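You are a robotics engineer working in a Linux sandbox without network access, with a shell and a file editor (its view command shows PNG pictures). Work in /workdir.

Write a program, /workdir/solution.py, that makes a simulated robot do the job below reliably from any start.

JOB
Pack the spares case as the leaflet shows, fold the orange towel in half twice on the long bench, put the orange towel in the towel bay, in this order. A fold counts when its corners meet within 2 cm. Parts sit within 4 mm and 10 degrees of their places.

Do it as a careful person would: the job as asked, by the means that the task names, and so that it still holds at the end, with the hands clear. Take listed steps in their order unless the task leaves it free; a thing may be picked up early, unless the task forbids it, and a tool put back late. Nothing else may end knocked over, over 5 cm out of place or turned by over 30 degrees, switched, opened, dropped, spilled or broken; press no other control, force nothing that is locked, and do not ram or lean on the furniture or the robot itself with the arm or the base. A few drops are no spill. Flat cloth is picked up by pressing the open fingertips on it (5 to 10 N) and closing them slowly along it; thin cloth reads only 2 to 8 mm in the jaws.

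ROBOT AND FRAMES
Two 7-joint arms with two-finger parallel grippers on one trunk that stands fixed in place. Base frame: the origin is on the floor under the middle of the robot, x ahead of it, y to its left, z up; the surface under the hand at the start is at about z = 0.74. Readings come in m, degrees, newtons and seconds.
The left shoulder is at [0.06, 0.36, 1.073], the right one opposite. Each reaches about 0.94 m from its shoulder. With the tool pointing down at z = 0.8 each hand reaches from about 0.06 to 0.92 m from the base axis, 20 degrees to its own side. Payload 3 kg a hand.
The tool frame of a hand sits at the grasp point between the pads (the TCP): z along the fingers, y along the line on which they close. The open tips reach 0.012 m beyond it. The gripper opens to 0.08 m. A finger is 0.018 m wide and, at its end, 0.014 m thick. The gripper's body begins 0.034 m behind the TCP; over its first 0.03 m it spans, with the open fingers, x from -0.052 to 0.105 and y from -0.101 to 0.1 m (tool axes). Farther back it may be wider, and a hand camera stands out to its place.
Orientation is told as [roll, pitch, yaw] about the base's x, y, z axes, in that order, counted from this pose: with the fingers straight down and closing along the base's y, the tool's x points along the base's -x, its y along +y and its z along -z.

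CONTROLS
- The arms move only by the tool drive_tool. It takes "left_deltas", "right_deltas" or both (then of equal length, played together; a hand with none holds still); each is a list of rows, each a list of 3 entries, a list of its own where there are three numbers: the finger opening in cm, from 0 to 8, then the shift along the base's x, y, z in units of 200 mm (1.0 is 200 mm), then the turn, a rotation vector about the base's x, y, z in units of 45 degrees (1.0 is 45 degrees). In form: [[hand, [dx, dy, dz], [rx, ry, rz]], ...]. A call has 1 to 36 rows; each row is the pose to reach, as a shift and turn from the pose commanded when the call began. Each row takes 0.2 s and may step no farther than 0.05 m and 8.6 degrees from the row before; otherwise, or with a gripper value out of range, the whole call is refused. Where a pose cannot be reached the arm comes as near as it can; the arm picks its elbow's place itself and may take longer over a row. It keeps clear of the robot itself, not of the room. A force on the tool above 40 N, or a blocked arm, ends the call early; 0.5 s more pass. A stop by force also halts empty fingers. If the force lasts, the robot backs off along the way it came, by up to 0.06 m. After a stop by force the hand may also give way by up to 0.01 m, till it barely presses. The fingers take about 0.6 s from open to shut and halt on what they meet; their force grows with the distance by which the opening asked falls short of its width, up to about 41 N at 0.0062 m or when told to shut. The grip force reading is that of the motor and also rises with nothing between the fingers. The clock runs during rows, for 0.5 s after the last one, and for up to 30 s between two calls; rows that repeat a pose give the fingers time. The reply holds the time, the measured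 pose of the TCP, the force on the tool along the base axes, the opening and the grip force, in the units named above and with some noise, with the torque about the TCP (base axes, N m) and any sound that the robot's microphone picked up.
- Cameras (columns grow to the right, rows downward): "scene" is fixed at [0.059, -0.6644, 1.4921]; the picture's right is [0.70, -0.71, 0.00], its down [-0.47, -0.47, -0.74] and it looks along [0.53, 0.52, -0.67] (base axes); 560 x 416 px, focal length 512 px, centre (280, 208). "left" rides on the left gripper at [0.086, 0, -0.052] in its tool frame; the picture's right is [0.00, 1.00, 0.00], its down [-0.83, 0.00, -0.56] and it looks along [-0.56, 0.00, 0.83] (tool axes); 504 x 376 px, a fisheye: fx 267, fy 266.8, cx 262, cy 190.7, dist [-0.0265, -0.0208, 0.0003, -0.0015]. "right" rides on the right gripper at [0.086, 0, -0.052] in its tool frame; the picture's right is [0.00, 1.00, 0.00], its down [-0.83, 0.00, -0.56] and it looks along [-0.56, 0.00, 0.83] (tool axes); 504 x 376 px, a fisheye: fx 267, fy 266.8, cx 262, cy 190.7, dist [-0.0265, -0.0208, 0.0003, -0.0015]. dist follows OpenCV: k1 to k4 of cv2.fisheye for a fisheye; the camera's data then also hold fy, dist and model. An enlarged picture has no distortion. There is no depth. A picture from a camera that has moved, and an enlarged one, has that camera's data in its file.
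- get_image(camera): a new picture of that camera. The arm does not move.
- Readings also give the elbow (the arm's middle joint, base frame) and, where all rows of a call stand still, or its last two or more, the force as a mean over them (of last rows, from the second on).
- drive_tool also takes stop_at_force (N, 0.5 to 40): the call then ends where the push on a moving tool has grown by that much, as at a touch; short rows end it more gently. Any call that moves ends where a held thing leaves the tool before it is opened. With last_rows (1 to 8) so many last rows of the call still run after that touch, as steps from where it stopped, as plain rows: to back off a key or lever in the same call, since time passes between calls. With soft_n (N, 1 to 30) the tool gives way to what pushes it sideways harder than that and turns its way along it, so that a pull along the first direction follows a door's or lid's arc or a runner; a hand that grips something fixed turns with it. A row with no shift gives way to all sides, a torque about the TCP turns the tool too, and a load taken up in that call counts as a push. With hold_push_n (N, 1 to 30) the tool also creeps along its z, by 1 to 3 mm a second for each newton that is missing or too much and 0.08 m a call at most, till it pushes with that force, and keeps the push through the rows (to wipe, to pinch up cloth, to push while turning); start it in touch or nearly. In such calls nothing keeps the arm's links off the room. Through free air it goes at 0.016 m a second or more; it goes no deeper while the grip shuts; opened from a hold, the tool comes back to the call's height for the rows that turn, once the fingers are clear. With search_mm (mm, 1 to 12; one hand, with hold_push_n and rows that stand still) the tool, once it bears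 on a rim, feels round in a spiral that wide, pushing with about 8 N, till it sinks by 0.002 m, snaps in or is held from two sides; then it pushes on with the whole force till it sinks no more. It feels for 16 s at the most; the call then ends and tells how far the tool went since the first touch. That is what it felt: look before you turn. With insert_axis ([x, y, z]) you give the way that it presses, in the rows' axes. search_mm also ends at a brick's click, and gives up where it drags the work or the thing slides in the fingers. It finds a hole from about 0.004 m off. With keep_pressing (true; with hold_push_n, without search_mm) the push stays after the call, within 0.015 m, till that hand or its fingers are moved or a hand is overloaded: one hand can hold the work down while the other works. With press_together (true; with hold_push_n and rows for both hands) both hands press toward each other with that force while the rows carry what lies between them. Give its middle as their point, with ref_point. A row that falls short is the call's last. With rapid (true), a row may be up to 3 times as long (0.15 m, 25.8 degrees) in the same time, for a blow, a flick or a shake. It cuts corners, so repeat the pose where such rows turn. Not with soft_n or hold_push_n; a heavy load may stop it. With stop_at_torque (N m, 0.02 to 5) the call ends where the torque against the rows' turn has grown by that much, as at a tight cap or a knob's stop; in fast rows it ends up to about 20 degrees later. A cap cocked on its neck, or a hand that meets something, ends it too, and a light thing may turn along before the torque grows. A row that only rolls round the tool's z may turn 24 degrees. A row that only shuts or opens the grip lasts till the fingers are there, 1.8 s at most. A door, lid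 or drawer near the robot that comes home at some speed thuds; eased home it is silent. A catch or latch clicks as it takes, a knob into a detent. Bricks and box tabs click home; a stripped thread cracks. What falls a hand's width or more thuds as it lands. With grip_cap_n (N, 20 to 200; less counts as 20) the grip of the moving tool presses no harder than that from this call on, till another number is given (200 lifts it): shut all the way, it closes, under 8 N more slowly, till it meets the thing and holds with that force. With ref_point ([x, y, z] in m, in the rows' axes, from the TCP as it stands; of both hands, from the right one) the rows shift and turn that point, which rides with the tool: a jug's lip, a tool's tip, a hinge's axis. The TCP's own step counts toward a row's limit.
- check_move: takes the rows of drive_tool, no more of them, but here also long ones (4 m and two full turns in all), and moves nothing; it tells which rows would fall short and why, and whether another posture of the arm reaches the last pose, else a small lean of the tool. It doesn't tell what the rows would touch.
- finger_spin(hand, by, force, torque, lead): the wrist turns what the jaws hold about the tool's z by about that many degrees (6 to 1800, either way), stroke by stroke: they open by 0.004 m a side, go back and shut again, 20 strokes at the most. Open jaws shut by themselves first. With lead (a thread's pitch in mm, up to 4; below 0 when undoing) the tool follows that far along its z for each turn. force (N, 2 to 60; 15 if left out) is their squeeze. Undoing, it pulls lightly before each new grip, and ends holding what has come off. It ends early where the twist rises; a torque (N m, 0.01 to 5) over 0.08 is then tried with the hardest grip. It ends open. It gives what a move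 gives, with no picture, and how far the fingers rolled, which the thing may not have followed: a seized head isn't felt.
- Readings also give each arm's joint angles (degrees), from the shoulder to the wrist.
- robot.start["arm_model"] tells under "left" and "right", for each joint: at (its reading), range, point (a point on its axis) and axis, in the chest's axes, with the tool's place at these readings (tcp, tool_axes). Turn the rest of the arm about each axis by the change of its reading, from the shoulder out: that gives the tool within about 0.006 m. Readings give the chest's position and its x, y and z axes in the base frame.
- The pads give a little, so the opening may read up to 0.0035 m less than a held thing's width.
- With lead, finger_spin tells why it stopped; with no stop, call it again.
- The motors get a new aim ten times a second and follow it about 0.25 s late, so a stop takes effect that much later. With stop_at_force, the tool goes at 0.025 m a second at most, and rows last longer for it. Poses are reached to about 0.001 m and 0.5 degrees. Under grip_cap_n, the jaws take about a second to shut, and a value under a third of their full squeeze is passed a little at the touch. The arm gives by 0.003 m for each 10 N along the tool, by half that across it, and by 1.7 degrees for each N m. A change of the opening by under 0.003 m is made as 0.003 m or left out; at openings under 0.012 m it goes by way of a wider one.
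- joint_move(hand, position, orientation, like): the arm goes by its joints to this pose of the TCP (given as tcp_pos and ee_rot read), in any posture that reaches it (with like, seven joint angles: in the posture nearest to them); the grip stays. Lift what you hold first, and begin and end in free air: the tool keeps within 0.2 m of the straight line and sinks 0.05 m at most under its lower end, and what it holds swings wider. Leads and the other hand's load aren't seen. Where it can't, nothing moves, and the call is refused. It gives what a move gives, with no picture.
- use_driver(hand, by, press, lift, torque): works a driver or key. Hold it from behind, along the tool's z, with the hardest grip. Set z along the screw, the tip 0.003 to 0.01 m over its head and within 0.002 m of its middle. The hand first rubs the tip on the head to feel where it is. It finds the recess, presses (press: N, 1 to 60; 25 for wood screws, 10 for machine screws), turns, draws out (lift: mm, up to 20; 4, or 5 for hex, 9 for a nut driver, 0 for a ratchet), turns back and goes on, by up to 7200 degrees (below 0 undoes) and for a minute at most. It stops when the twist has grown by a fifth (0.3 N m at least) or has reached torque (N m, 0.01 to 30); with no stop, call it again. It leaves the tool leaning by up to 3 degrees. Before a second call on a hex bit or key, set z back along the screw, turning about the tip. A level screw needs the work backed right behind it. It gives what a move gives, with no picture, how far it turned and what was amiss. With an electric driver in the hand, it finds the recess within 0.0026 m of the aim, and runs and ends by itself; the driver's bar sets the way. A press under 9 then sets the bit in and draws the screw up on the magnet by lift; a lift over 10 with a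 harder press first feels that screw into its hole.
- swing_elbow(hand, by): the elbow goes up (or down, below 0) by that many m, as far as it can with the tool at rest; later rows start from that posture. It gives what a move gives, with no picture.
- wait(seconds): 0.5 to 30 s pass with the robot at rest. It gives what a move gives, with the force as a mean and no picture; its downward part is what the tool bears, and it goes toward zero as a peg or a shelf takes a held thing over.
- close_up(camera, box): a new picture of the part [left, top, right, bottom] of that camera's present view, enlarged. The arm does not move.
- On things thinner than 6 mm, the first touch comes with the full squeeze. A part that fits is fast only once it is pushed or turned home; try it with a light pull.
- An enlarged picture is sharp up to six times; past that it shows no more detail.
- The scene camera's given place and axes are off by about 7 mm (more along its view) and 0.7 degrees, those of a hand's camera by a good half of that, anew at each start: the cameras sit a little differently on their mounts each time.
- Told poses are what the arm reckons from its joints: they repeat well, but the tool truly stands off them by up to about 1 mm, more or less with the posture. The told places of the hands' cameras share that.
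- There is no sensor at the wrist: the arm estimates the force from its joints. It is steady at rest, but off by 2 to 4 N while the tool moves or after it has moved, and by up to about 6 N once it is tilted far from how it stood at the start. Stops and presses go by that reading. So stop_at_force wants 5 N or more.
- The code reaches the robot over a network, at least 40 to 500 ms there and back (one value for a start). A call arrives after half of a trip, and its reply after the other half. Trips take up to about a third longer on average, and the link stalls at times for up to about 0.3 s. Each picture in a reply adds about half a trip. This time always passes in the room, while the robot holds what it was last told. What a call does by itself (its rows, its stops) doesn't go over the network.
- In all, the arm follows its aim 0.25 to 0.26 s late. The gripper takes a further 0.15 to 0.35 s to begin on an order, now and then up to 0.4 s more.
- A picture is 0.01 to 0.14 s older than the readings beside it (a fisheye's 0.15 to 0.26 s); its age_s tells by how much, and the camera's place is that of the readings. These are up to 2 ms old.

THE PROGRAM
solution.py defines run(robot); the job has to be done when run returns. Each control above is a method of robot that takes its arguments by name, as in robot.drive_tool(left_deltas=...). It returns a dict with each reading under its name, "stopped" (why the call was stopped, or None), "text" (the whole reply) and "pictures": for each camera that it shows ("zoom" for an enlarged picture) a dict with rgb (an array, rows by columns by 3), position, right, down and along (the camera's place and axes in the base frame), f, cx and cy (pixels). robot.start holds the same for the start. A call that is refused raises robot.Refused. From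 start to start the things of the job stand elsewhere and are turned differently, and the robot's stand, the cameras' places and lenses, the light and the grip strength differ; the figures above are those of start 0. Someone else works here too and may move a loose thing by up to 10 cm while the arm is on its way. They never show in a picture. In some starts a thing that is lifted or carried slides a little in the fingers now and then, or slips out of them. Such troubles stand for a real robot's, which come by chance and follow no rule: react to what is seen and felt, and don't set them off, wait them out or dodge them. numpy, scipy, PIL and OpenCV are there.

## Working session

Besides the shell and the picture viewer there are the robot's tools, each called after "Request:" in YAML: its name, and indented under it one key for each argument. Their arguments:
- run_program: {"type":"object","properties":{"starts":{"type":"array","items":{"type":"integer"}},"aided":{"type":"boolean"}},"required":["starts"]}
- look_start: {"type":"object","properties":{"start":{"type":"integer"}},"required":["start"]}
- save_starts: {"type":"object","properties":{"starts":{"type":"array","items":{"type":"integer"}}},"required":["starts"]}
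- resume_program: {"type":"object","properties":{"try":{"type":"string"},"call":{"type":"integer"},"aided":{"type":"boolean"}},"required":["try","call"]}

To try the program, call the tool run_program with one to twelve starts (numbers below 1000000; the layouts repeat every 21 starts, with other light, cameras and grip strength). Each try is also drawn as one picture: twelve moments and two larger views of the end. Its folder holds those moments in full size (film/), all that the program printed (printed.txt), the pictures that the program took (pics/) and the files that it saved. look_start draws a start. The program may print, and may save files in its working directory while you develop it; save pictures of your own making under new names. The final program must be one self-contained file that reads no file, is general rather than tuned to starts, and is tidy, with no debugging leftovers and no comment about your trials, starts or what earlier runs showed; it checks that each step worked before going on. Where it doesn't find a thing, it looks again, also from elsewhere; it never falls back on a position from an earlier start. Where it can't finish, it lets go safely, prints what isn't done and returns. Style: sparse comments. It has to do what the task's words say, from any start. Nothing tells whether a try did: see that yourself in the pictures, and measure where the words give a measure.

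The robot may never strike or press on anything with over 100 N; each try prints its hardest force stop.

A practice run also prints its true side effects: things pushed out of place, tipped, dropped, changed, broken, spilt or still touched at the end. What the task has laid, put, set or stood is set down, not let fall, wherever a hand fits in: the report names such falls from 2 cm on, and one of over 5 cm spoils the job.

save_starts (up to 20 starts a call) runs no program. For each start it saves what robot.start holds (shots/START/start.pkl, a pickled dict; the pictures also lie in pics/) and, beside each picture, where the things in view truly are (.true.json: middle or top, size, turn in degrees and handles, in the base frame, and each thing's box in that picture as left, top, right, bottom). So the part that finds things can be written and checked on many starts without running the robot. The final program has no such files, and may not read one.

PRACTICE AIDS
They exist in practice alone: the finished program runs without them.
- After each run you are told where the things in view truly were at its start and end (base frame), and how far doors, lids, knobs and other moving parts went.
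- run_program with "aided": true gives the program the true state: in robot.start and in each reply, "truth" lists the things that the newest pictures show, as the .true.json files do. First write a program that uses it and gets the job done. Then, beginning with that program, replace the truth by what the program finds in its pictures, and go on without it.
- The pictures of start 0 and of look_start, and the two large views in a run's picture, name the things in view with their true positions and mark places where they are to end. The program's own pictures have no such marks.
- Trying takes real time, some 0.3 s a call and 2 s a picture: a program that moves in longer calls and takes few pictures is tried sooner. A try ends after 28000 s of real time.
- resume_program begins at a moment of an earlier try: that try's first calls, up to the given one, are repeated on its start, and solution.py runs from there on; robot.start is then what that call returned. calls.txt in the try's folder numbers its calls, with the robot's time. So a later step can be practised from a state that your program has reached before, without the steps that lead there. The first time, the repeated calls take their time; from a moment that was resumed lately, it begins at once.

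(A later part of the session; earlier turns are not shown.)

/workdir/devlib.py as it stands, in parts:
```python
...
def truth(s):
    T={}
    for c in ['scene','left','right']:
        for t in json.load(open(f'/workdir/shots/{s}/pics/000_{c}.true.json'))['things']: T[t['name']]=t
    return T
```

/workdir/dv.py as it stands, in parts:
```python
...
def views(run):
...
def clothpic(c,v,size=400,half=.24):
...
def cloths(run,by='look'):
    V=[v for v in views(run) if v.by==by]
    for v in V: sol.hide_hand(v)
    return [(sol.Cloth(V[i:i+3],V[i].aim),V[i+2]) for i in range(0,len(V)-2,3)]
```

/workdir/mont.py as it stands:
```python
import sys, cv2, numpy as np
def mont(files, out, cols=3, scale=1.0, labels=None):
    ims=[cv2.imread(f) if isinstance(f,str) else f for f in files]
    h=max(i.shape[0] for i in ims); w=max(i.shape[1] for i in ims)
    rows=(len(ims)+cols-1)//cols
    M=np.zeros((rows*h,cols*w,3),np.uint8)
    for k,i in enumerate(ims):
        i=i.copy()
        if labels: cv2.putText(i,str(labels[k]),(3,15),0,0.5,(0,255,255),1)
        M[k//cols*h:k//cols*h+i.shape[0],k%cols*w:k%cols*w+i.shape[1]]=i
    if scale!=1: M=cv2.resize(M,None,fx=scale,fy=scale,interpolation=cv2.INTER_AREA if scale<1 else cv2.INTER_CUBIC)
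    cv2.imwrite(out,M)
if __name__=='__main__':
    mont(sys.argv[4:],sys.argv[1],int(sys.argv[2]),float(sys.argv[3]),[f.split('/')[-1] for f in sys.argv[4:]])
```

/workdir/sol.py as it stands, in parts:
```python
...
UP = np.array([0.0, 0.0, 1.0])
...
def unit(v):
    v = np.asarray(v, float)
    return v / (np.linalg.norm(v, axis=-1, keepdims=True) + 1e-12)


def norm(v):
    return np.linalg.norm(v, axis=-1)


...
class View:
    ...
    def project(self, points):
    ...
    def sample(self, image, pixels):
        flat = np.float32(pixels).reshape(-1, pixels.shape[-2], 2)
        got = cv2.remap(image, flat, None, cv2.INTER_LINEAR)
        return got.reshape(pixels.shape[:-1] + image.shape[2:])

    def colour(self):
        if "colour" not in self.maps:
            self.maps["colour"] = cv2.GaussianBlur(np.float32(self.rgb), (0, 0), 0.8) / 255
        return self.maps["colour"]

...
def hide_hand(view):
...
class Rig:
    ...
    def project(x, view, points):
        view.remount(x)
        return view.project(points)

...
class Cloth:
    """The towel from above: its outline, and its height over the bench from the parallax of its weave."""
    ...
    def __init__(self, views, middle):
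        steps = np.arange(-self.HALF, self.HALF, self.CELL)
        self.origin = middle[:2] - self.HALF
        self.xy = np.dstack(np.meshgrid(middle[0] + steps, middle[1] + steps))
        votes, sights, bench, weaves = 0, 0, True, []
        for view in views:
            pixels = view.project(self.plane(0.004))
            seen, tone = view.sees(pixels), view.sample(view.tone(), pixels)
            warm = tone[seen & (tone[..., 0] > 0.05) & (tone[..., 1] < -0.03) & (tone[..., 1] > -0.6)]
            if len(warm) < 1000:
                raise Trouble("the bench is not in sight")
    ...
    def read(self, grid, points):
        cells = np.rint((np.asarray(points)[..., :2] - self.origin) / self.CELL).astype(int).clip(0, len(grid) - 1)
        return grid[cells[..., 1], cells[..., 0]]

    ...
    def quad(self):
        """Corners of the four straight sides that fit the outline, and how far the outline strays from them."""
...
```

```bash
cd /workdir && cat exp_t20.py exp_t19.py exp_t8.py exp_cloth.py devtail.py dv.py build.py devlib.py
```

```text
exec(open('/workdir/exp_t13.py').read())
def run(robot):
    robot=spy(robot); rig=Rig(robot); site=true_site(robot); tw=Towel(rig,site,None); q=nextpar(); log(q); rig.park('right')
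    def cs():
        robot.get_image(camera='scene'); robot.get_image(camera='left'); return np.array(robot.T['orange towel']['own_corners'])
    C=cs(); way=unit([-.968,-.2506,0]); side=-np.cross(UP,way); order=np.argsort(C[:,2]); o=at(C[order[0]],BENCH)
    def st(tag):
        C=cs()[order]; Q=(C-o)@spin(heading(way))*1000
        log(tag,' '.join('(%d %d %d)'%tuple(q) for q in Q),'MAX %d'%norm(Q[:,None,:2]-Q[:,:2]).max(),rig.opening('left')); shot(robot,o-.06*way-.06*side+.02*UP); return C
    for k in range(2):
        C=st('before'); e=(C[:3].mean(0)-C[3])@way; w=q['w']; h='left'
        p=at(C[3]+(.003+q['gap']-w/2)*way-q['side']*side,BENCH+.018); R=turn(np.radians(q['roll'])*np.cross(UP,-way))@tool(heading(-side))
        tw.pinch({h:(p,R)},w,.024,q['press'],0,-way*q['comp']); st('pinched'); z=rig.pose(h)[0][2]
        rig.move(h,(at(p+(e+q['extra']-(w/2-.005))*way,BENCH+q['low']),R),pace=.2,rest=1); st('pulled')
        p=rig.pose(h)[0]; rig.drive({h:[(p+s*way,R,g) for s,g in zip([0,0,.004,.009,.014,.018,.018],[.014,.024,.034,.044,.044,.044,.044])]}); rig.move(h,rig.over(h),rest=2); st('end')
PREC=0
exec(open('/workdir/exp_t13.py').read())
def run(robot):
    robot=spy(robot); rig=Rig(robot); calibrate(rig); site=true_site(robot)
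    tw=Towel(rig,site,np.array(robot.T['orange towel']['centre']))
    q=nextpar(); P.update(q); log('par',q)
    c=tw.look()
    if c.area>.06: tw.fold_once(c); c=tw.look(.2)
    tw.fold_again(c); c=tw.look(.16); rig.park('right'); shot(robot,c.centre)
exec(open('/workdir/exp_cloth.py').read())
def run(robot):
    robot=spy(robot); rig=Rig(robot); calibrate(rig); rig.park('left','right'); site=true_site(robot)
    tw=Towel(rig,site,np.array(robot.T['orange towel']['centre']))
    try:
        c=tw.spread()
        tw.fold_once(c); c=tw.look(.2)
        tw.fold_again(c); c=tw.look(.16); q,s=c.quad()
        tw.stow(q); log('bay',site.case.world(BAY),site.case.yaw); c=tw.look(.16)
    except Exception:
        import traceback; log(traceback.format_exc())
    log(time.time()-T0)
def true_site(robot):
    for c in ('scene','left','right'): robot.get_image(camera=c)
    T=robot.T; S=lambda n,half,k='centre': Slab(T[n][k],T[n]['yaw'],half) if n in T else None
    return Site(S('long bench',BENCH_HALF,'top'),S('spares board',BOARD_HALF),S('yellow spares case',CASE_HALF),S('spares leaflet',LEAFLET_HALF))
def corners(tag=''):
    t=SPY[0].T['orange towel']; C=np.array(t['own_corners']); D=norm(C[:,None,:2]-C[:,:2])
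    log(tag,C.tolist(),'xy',np.sort(D[np.triu_indices(4,1)]),t['lies_open']); return C
def traced(cls,*names):
    for name in names:
        def wrapit(f,name=name):
            def g(*a,**k):
                r=f(*a,**k)
                if name=='look': corners('look'); q,s=r.quad(); log('  quad',norm(q-np.roll(q,1,0)),round(s,4),round(r.area,4),np.percentile(r.height[r.mask],[8,50,92]),[round(c.score,2) for c in r.corners])
                elif name=='pinch': log(name,{h:np.round(p,3).tolist() for h,(p,R) in a[1].items()},r,[a[0].rig.opening(h) for h in a[1]])
                elif name=='lay': log(name,a[1:],r)
                else: log(name,r)
                return r
            return g
        setattr(cls,name,wrapit(getattr(cls,name)))
traced(Towel,'look','pinch','lay','spread_by_edge','spread_by_tip','fold_once','fold_again','stow')
_ec=Towel.end_cost
def _ec2(self,near,far,span):
    if sys._getframe(1).f_code.co_name=='fold_again': log('F2',[far.tolist(),unit(far-near).tolist()])
    return _ec(self,near,far,span)
Towel.end_cost=_ec2
import pickle, time, sys
class Spy:
    """dev: logs calls, keeps truth, pickles views"""
    def __init__(s,r):
        s.r=r; s.start=r.start; s.Refused=r.Refused; s.T={}; s.n=0; s.upd(r.start)
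        if not all(h in (r.start.get('pictures') or {}) for h in SIDE):
            got=[s.upd(r.get_image(camera=h)) for h in SIDE]; s.n=3; s.start={**r.wait(seconds=.5),'pictures':{**got[0]['pictures'],**got[1]['pictures']}}
    def upd(s,r):
        for t in r.get('truth') or []: s.T[t['name']]=t
        return r
    def __getattr__(s,name):
        def f(**kw):
            r=s.upd(getattr(s.r,name)(**kw)); s.n+=1
            if name=='drive_tool':
                o={k:v for k,v in kw.items() if 'deltas' not in k}
                print(s.n,r['time_s'],[(h[0],len(kw[h+'_deltas']),r[h+'_tcp_pos'],r[h+'_ee_rot'],r[h+'_wrist_force'],r[h+'_opening'],r[h+'_grip_force'],r[h+'_joint angles']) for h in SIDE if h+'_deltas' in kw],o,r['stopped'] or '',[l for l in r['text'].split('\n') if 'sound' in l or 'short' in l or 'heard' in l] or '',file=CALLS,flush=True)
            return r
        return f
CALLS=open('drive.txt','w'); LOG=open('log.txt','w'); VIEWS=open('views.pkl','wb'); SPY=[None]; T0=time.time()
def log(*a):
    with np.printoptions(precision=4 if "PREC" not in globals() else PREC,suppress=True,linewidth=200): print('[%d]'%SPY[0].n,*a,file=LOG,flush=True)
def spy(robot):
    SPY[0]=Spy(robot); return SPY[0]
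_look=Rig.look
def _look2(self,hand,centre=None,radius=None,*a,**k):
    v=_look(self,hand,centre,radius,*a,**k); d=dict(v.data); d['rgb']=cv2.imencode('.jpg',v.rgb,[1,97,cv2.IMWRITE_JPEG_SAMPLING_FACTOR,cv2.IMWRITE_JPEG_SAMPLING_FACTOR_444])[1]
    v.n=SPY[0].n
    pickle.dump(dict(n=v.n,data=d,hand=hand,tool=v.tool,opening=v.opening,mount=self.mount[hand].copy(),centre=centre,radius=radius,truth=dict(SPY[0].T),by=sys._getframe(1).f_code.co_name),VIEWS); VIEWS.flush()
    return v
Rig.look=_look2
import pickle, glob, cv2, numpy as np
from mont import mont
import sol
def views(run):
    run=glob.glob('/workdir/runs/'+run+'*')[0] if not run.startswith('/') else run
    out=[]; f=open(run+'/views.pkl','rb')
    while True:
        try: r=pickle.load(f)
        except EOFError: break
        d=r['data']; d['rgb']=cv2.imdecode(d['rgb'],1); v=sol.View(d,r['mount'])
        v.hand,v.tool,v.opening,v.n,v.truth,v.by,v.aim,v.radius=r['hand'],r['tool'],r['opening'],r['n'],r['truth'],r['by'],r['centre'],r['radius']
        out.append(v)
    return out
def bgr(v): return np.ascontiguousarray(v.rgb[:,:,::-1])
def shape_of(name): return [s for s in sol.SHAPES if name.endswith(s.name)][0]
def overlay(part,v,size=200,half=None,draw=True):
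    d=sol.norm(v.eye-part.centre); half=half or max(part.shape.height/2,part.shape.radius)*1.25+.004; h=v.focal[0]*half/d
    u=v.project(part.centre); k=size/2/h
    im=cv2.warpAffine(bgr(v),np.array([[k,0,size/2-k*u[0]],[0,k,size/2-k*u[1]]]),(size,size),flags=cv2.INTER_CUBIC)
    if draw:
      P,_=part.shape.outline(part.local(v.eye))
      for q in (v.project(part.world(P))-u)*k+size/2: cv2.circle(im,(int(q[0]*16),int(q[1]*16)),10,(0,255,0) if part.shape.key!='green' else (0,0,255),-1,cv2.LINE_AA,4)
    return im
def calibrated(s,run='010'):
    V=views(f'/workdir/runs/{run}_start{s}')
    for h,ks in (('left',(2,4,6)),('right',(3,5,7))):
        m,_=sol.fit_mount([V[k] for k in ks])
        for v in V:
            if v.hand==h: v.remount(m); sol.hide_hand(v); v.mount=m
    return V
def topview(v,P=None,half=.24,size=300,marks=True):
    P=v.aim if P is None else P; g=np.linspace(half,-half,size); X,Y=np.meshgrid(P[0]+g,P[1]+g,indexing='ij')
    im=np.ascontiguousarray(v.sample(bgr(v),v.project(np.dstack([X,Y,0*X+.746]))))
    if marks and 'orange towel' in v.truth:
        for k,c in enumerate(v.truth['orange towel']['own_corners']):
            q=v.eye+(c-v.eye)*(v.eye[2]-.746)/(v.eye[2]-c[2]); cv2.circle(im,(int((P[1]+half-q[1])/2/half*size),int((P[0]+half-q[0])/2/half*size)),3,(0,255,0) if c[2]<.746 else (255,0,0),1)
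    return im
def clothpic(c,v,size=400,half=.24):
    im=topview(v,c.centre,half,size); P=c.centre
    px=lambda q: (int((P[1]+half-q[1])/2/half*size),int((P[0]+half-q[0])/2/half*size))
    g=np.linspace(half,-half,size); X,Y=np.meshgrid(P[0]+g,P[1]+g,indexing='ij'); W=np.dstack([X,Y])
    H=cv2.applyColorMap(np.uint8((c.read(c.height,W)/.03).clip(0,1)*255),cv2.COLORMAP_JET)*c.read(c.mask,W)[...,None]
    for k in c.corners:
        for w,l in zip(k.ways,k.lengths): cv2.line(H,px(k.point),px(k.point+w*l),(255,255,255) if k.score>.3 else (110,110,110),1)
        cv2.putText(H,'%.2f'%k.score,px(k.point-.02*k.inward+[0,.02,0]),0,.4,(255,255,255),1)
    cv2.putText(H,'%.4f %s'%(c.area,c.whole),(3,12),0,.4,(255,255,255),1)
    return np.hstack([im,H])
def cloths(run,by='look'):
    V=[v for v in views(run) if v.by==by]
    for v in V: sol.hide_hand(v)
    return [(sol.Cloth(V[i:i+3],V[i].aim),V[i+2]) for i in range(0,len(V)-2,3)]
import sys,glob
def build(tail=None,out='/workdir/solution.py'):
    s='\n\n'.join(open(f).read().strip('\n')+'\n' for f in sorted(glob.glob('/workdir/src/*.py')))
    open('/workdir/sol.py','w').write(s)
    if tail: s+='\n\n'+open('/workdir/devtail.py').read()+'\n\n'+open(tail).read()
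    open(out,'w').write(s)
if __name__=='__main__':
    if len(sys.argv)>1 and sys.argv[1]=='lib': build(None,'/dev/null')
    else: build(sys.argv[1] if len(sys.argv)>1 else None)
import numpy as np, cv2, os, pickle, sys, json, time
from scipy.spatial.transform import Rotation as Rot
R0=np.diag([-1.,1,-1])
def rmat(e): return Rot.from_euler('xyz',e,degrees=True).as_matrix()@R0
def project(c,P):
    P=np.atleast_2d(P)-np.array(c['position']); x=P@c['right']; y=P@c['down']; z=P@c['along']
    if c.get('model')=='fisheye':
        r=np.hypot(x,y)+1e-12; t=np.arctan2(r,z); k=c['dist']; td=t*(1+k[0]*t**2+k[1]*t**4+k[2]*t**6+k[3]*t**8)
        return np.c_[c['cx']+c['f']*td*x/r,c['cy']+c['fy']*td*y/r]
    return np.c_[c['cx']+c['f']*x/z,c['cy']+c['f']*y/z]
class D:
    def __init__(s,robot):
        s.r=robot; s.s=robot.start; s.T={}; s.upd(s.s); s.f=open('log.txt','w')
    def log(s,*a): print(*a,file=s.f,flush=True)
    def upd(s,r):
        if 'left_tcp_pos' in r: s.s=r
        for t in r.get('truth') or []: s.T[t['name']]=t
        return r
    def move(s,h,p,e,g=8,**kw):
        p0=np.array(s.s[h+'_tcp_pos']); Ra=rmat(s.s[h+'_ee_rot']); R=rmat(e) if np.shape(e)==(3,) else e
        d=np.array(p)-p0; rv=Rot.from_matrix(R@Ra.T).as_rotvec(degrees=True)
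        n=int(max(np.linalg.norm(d)/0.045,np.linalg.norm(rv)/8,1))+1
        rows=[[g,list(d*k/n/0.2),list(rv*k/n/45)] for k in range(1,n+1)]
        r=s.upd(s.r.drive_tool(**{h+'_deltas':rows},**kw))
        s.log('move',h,np.round(p,4),'->',r[h+'_tcp_pos'],r[h+'_ee_rot'],r[h+'_wrist_force'],r[h+'_opening'],r[h+'_grip_force'],r['stopped'],r['time_s'])
        return r
    def zoom(s,cam,P,half):
        c=s.upd(s.r.get_image(camera=cam))['pictures'][cam] if not isinstance(P,tuple) else None
        u,v=project(c,P)[0]; H,W=c['rgb'].shape[:2]; u=np.clip(u,half,W-half); v=np.clip(v,half,H-half)
        return s.upd(s.r.close_up(camera=cam,box=[int(u-half),int(v-half),int(u+half),int(v+half)]))['pictures']['zoom']
def truth(s):
    T={}
    for c in ['scene','left','right']:
        for t in json.load(open(f'/workdir/shots/{s}/pics/000_{c}.true.json'))['things']: T[t['name']]=t
    return T
```

```bash
cd /workdir; python3 build.py lib; ls runs | tail -22; cat > tmp/v1.py <<'E'
import sys; sys.path.insert(0,'/workdir')
from dv import *
import glob
ims=[]
for run in sorted(glob.glob('/workdir/runs/039*')+glob.glob('/workdir/runs/04[234]*')):
    try: C=cloths(run)
    except Exception as e: print(run,e); continue
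    if not C: continue
    c,v=C[-1]
    T=np.array(v.truth['orange towel']['own_corners']); print(run,len(C),c.area,np.round(T*1000).tolist())
    ims.append(clothpic(c,v,400,.11))
for i,im in enumerate(ims): cv2.imwrite(f'/workdir/tmp/c{i}.png',im)
print(len(ims))
E
python3 tmp/v1.py
```

```text
028_start9
029_start17
029_start7
029_start9
030_start9
031_start7
032_start7
033_start7
034_start7
035_start7
036_start7
037_start7
038_start7
039_start3
039_start7
039_start9
040_start9
041_start7
042_start9
043_start9
044_start9
045_start9
/workdir/runs/039_start3 10 0.021246875000000002 [[362.0, 6.0, 767.0], [353.0, -11.0, 758.0], [362.0, -11.0, 749.0], [363.0, 16.0, 744.0]]
/workdir/runs/039_start7 19 0.07435703125 [[743.0, 80.0, 743.0], [476.0, 76.0, 743.0], [482.0, -199.0, 743.0], [746.0, -190.0, 743.0]]
/workdir/runs/039_start9 17 0.02115859375 [[362.0, 21.0, 749.0], [381.0, 23.0, 750.0], [361.0, -11.0, 754.0], [381.0, 37.0, 758.0]]
/workdir/runs/042_start9 3 0.021054687500000002 [[404.0, 38.0, 762.0], [376.0, 22.0, 762.0], [372.0, 24.0, 749.0], [373.0, 23.0, 743.0]]
/workdir/runs/043_start9 2 0.021023437500000002 [[419.0, 46.0, 761.0], [388.0, 38.0, 758.0], [389.0, 37.0, 749.0], [389.0, 35.0, 743.0]]
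/workdir/runs/044_start9 2 0.0205734375 [[416.0, 41.0, 767.0], [390.0, 38.0, 753.0], [395.0, 44.0, 749.0], [392.0, 38.0, 743.0]]
6
```

```bash
cd /workdir && python3 mont.py tmp/m.png 2 1 tmp/c0.png tmp/c2.png tmp/c3.png tmp/c4.png tmp/c5.png
```

```text
(no output)
```

View /workdir/tmp/m.png

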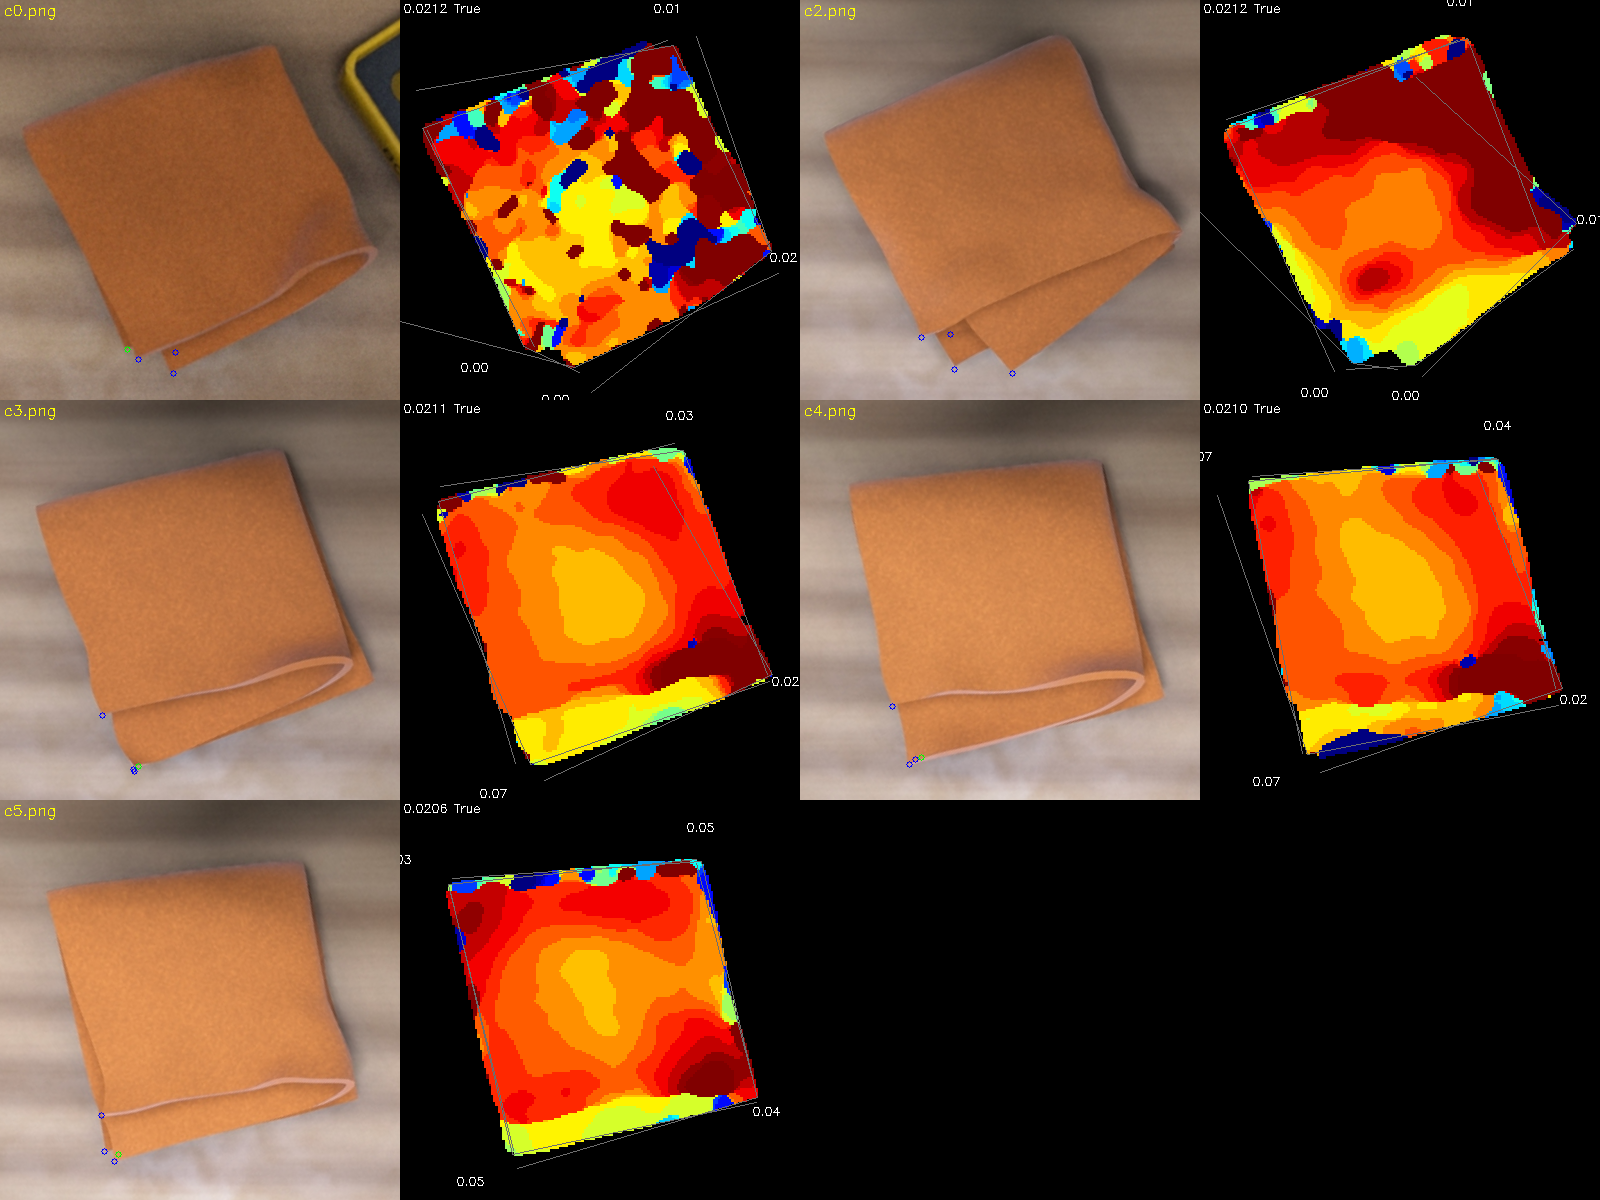

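```bash
cd /workdir && cat > tmp/v2.py <<'E'
import sys; sys.path.insert(0,'/workdir')
from dv import *
from sol import *
import glob
import matplotlib; matplotlib.use('Agg')
E
python3 -c "import matplotlib" 2>&1; cat > tmp/v2.py <<'E'
import sys; sys.path.insert(0,'/workdir')
from dv import *
from sol import *
import glob
ims=[]
for run in sorted(glob.glob('/workdir/runs/039*[39]')+glob.glob('/workdir/runs/04[234]*')):
    V=[v for v in views(run) if v.by=='look'][-3:]
    for v in V: hide_hand(v)
    c=Cloth(V,V[0].aim); T=np.array(V[-1].truth['orange towel']['own_corners'])
    q,s=c.quad(); k=norm(q[:,:2]-T[:,:2].mean(0)).argmin(); o=q[k]
    a,b=unit(q[k-1]-o),unit(q[(k+1)%4]-o)
    if abs(a[0])<abs(b[0]): a,b=b,a
    print(run[-10:],s,norm(q-np.roll(q,1,0)),np.round(np.c_[(T-o)@a,(T-o)@b,T[:,2]-.74]*1000).tolist())
    g=np.arange(-.015,.075,.0004); A,B=np.meshgrid(g,g)
    row=[]
    for v in V:
        P=o+A[...,None]*a+B[...,None]*b+.024*UP
        im=v.sample(v.colour(),v.project(P)); im=im/np.median(im[100:,100:],axis=(0,1))
        row.append(np.uint8(((im[...,::-1]-1)*300+128).clip(0,255)))
    H=cv2.applyColorMap(np.uint8((c.read(c.height,P)/.035).clip(0,1)*255),cv2.COLORMAP_JET)
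    for t in T:
        for r in row+[H]: cv2.circle(r,(int(((t-o)@a+.015)/.0004),int(((t-o)@b+.015)/.0004)),3,(0,255,0),1)
    ims.append(np.hstack(row+[H]))
cv2.imwrite('/workdir/tmp/m.png',np.vstack(ims))
E
python3 tmp/v2.py
```

```text
Traceback (most recent call last):
  File "<string>", line 1, in <module>
    import matplotlib
ModuleNotFoundError: No module named 'matplotlib'
039_start3 0.014896126241628723 [0.15748556 0.14509934 0.14009407 0.1468798 ] [[15.0, 7.0, 27.0], [-1.0, 18.0, 18.0], [7.0, 22.0, 9.0], [20.0, -2.0, 4.0]]
039_start9 0.02132925581848907 [0.16854832 0.14311379 0.13426088 0.14521145] [[18.0, 7.0, 9.0], [36.0, 17.0, 10.0], [2.0, 32.0, 14.0], [43.0, 5.0, 18.0]]
042_start9 0.005641823920113397 [0.15849234 0.14180118 0.13968627 0.14280134] [[35.0, 2.0, 22.0], [3.0, 7.0, 22.0], [-0.0, 4.0, 9.0], [0.0, 5.0, 3.0]]
043_start9 0.006508983097923734 [0.15935368 0.14545026 0.13671233 0.1411884 ] [[33.0, 6.0, 21.0], [1.0, 6.0, 18.0], [2.0, 7.0, 9.0], [1.0, 9.0, 3.0]]
044_start9 0.005000397992188738 [0.15573496 0.14157487 0.13681915 0.14167357] [[25.0, 9.0, 27.0], [-1.0, 6.0, 13.0], [5.0, 1.0, 9.0], [1.0, 6.0, 3.0]]
```

View /workdir/tmp/m.png

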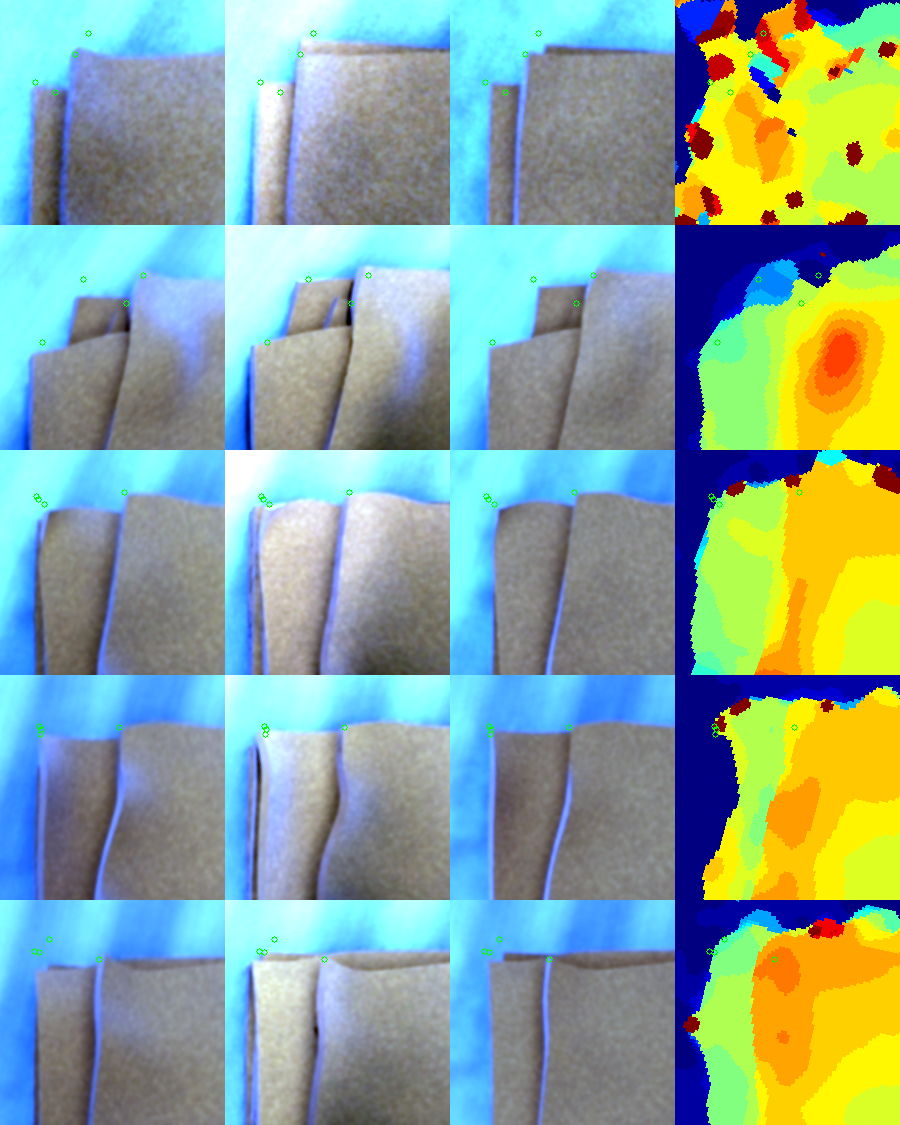

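```bash
cd /workdir && python3 - <<'E'
s=open('src/60_cloth.py').read()
s=s.replace('''        steps = np.arange(-self.HALF, self.HALF, self.CELL)
''','''        self.views = views
        steps = np.arange(-self.HALF, self.HALF, self.CELL)
''')
s+='''
    def top_edge(self, origin, inward, along):
        """How far inward from a point the edge of the top layer lies, and how it slants along its first 3 cm."""
        depths, slants = np.arange(0.066, -0.014, -0.0005), np.linspace(-0.35, 0.35, 15)
        run = np.linspace(0.008, 0.034, 30)
        points = origin + (depths[:, None] + slants[:, None, None] * run)[..., None] * inward + run[:, None] * along
        strength = 0
        for view in self.views:
            tone = view.sample(view.tone(), view.project(points)).mean(2)
            strength += (ndimage.gaussian_filter1d(tone, 1.2, axis=1, order=1) ** 2).sum(-1)
        best = np.sqrt(strength.max(0) / len(self.views))
        peaks = (best == ndimage.maximum_filter1d(best, 9)) & (best > max(2.8 * np.percentile(best, 25), 0.012))
        self.dbg = best
        return depths[peaks.argmax()], slants[strength[:, peaks.argmax()].argmax()]
'''
open('src/60_cloth.py','w').write(s)
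E
python3 build.py lib; cat > tmp/v3.py <<'E'
import sys; sys.path.insert(0,'/workdir')
from dv import *
from sol import *
import glob
np.set_printoptions(precision=0,suppress=True,linewidth=250)
for run in sorted(glob.glob('/workdir/runs/039*[39]')+glob.glob('/workdir/runs/04[234]*')):
    V=[v for v in views(run) if v.by=='look'][-3:]
    for v in V: hide_hand(v)
    c=Cloth(V,V[0].aim); T=np.array(V[-1].truth['orange towel']['own_corners'])
    q,s=c.quad(); k=norm(q[:,:2]-T[:,:2].mean(0)).argmin(); o=q[k]
    a,b=unit(q[k-1]-o),unit(q[(k+1)%4]-o)
    if abs(a[0])<abs(b[0]): a,b=b,a
    print(run[-10:],np.round(np.c_[(T-o)@a,(T-o)@b,T[:,2]-.74]*1000).tolist())
    d,sl=c.top_edge(o+.024*UP+.006*b,a,b); print(d,sl,c.dbg[::3]*1000)
    e,sl=c.top_edge(o+.024*UP+d*a,b,a); print(e,sl,c.dbg[::3]*1000)
E
python3 tmp/v3.py
```

```text
039_start3 [[15.0, 7.0, 27.0], [-1.0, 18.0, 18.0], [7.0, 22.0, 9.0], [20.0, -2.0, 4.0]]
0.014499999999999957 -0.1 [ 2.  5.  4.  4.  4.  4.  4.  4.  5.  6.  4.  6.  7.  5.  5.  5.  6.  6.  5.  6.  9.  9.  6.  6.  6.  8.  7. 11. 19. 22. 27. 38. 54. 60. 50. 58. 48. 37. 32. 38. 45. 51. 58. 57. 56. 59. 57. 52. 44. 38. 34. 30. 27.  7.]
0.0024999999999999467 0.04999999999999999 [ 1.  4.  5.  5.  5.  4.  5.  6.  5.  5.  5.  6.  6.  6.  5.  5.  5.  5.  5.  6.  7.  5.  5.  5.  6.  7.  6.  5.  4.  5.  5.  9. 14. 18. 22. 25. 28. 32. 36. 44. 50. 60. 67. 71. 64. 56. 46. 37. 31. 27. 20. 10.  6.  2.]
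039_start9 [[18.0, 7.0, 9.0], [36.0, 17.0, 10.0], [2.0, 32.0, 14.0], [43.0, 5.0, 18.0]]
0.035499999999999976 0.0 [ 4. 11. 11. 11. 11. 11. 10.  9.  9.  8.  9.  9.  9. 17. 19. 23. 31. 46. 55. 57. 61. 64. 43. 28. 20. 15. 11. 30. 41. 46. 51. 45. 47. 46. 42. 35. 33. 29. 27. 24. 22. 20. 17. 17. 17. 18. 18. 18. 17. 17. 17. 16. 14.  5.]
0.0019999999999999463 0.04999999999999999 [ 2.  6.  5.  6.  6.  7.  7.  6.  5.  6.  7.  6.  6.  5.  5.  5.  7.  7.  6.  5.  6.  6.  7.  6.  6.  6.  6.  7.  6.  6.  6.  6.  6.  9. 16. 20. 22. 25. 29. 34. 40. 49. 58. 61. 55. 44. 34. 27. 23. 20. 12.  6.  5.  1.]
042_start9 [[35.0, 2.0, 22.0], [3.0, 7.0, 22.0], [-0.0, 4.0, 9.0], [0.0, 5.0, 3.0]]
0.034499999999999975 -0.15 [ 2.  4.  4.  4.  3.  4.  4.  4.  4.  5.  5.  5.  5.  5.  5.  6. 14. 22. 27. 33. 46. 56. 52. 39. 37. 28. 21. 17. 14. 12. 10.  9.  9.  8.  8. 16. 20. 24. 34. 45. 56. 63. 64. 58. 60. 55. 43. 47. 49. 39. 30. 26. 24.  7.]
-0.000500000000000056 0.19999999999999996 [ 2.  6.  6.  5.  4.  4.  3.  4.  4.  4.  5.  4.  4.  4.  4.  4.  4.  4.  4.  4.  4.  4.  4.  4.  4.  5.  5.  4.  4.  3.  3.  5. 13. 19. 20. 21. 23. 24. 25. 28. 33. 40. 53. 69. 77. 77. 69. 57. 30.  9.  6.  6.  6.  2.]
043_start9 [[33.0, 6.0, 21.0], [1.0, 6.0, 18.0], [2.0, 7.0, 9.0], [1.0, 9.0, 3.0]]
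0.033499999999999974 -0.1 [ 1.  4.  3.  3.  4.  3.  3.  3.  3.  4.  4.  4.  5.  5. 15. 19. 22. 28. 32. 39. 50. 60. 60. 58. 49. 44. 38. 29. 20. 15. 13. 11. 10.  9. 11. 21. 23. 27. 30. 36. 44. 57. 68. 60. 57. 61. 48. 42. 46. 39. 30. 23. 19.  6.]
0.002999999999999947 0.04999999999999999 [ 1.  4.  3.  3.  3.  3.  2.  3.  3.  3.  3.  3.  3.  3.  3.  3.  3.  4.  4.  3.  4.  4.  4.  4.  5.  4.  3.  3.  4.  3.  2.  2.  5. 15. 22. 24. 26. 28. 32. 40. 54. 68. 80. 77. 65. 53. 44. 38. 33. 15.  5.  4.  3.  1.]
044_start9 [[25.0, 9.0, 27.0], [-1.0, 6.0, 13.0], [5.0, 1.0, 9.0], [1.0, 6.0, 3.0]]
0.021999999999999964 0.0 [ 1.  3.  2.  2.  2.  2.  3.  3.  3.  3.  4.  3.  2.  3.  3.  4.  4.  4.  4.  7. 12. 13. 14. 15. 17. 24. 36. 48. 59. 80. 79. 65. 51. 39. 30. 24. 20. 21. 25. 29. 35. 42. 49. 59. 62. 61. 53. 51. 59. 50. 39. 31. 27.  8.]
0.00649999999999995 -0.04999999999999999 [ 2.  5.  5.  3.  5.  4.  4.  4.  5.  5.  4.  4.  4.  4.  5.  5.  5.  5.  6.  6.  6.  5.  4.  4.  4.  2.  2.  3.  4. 10. 12. 14. 19. 23. 29. 34. 40. 48. 59. 72. 73. 64. 55. 46. 38. 32. 28. 25. 21. 10.  4.  4.  4.  1.]
```

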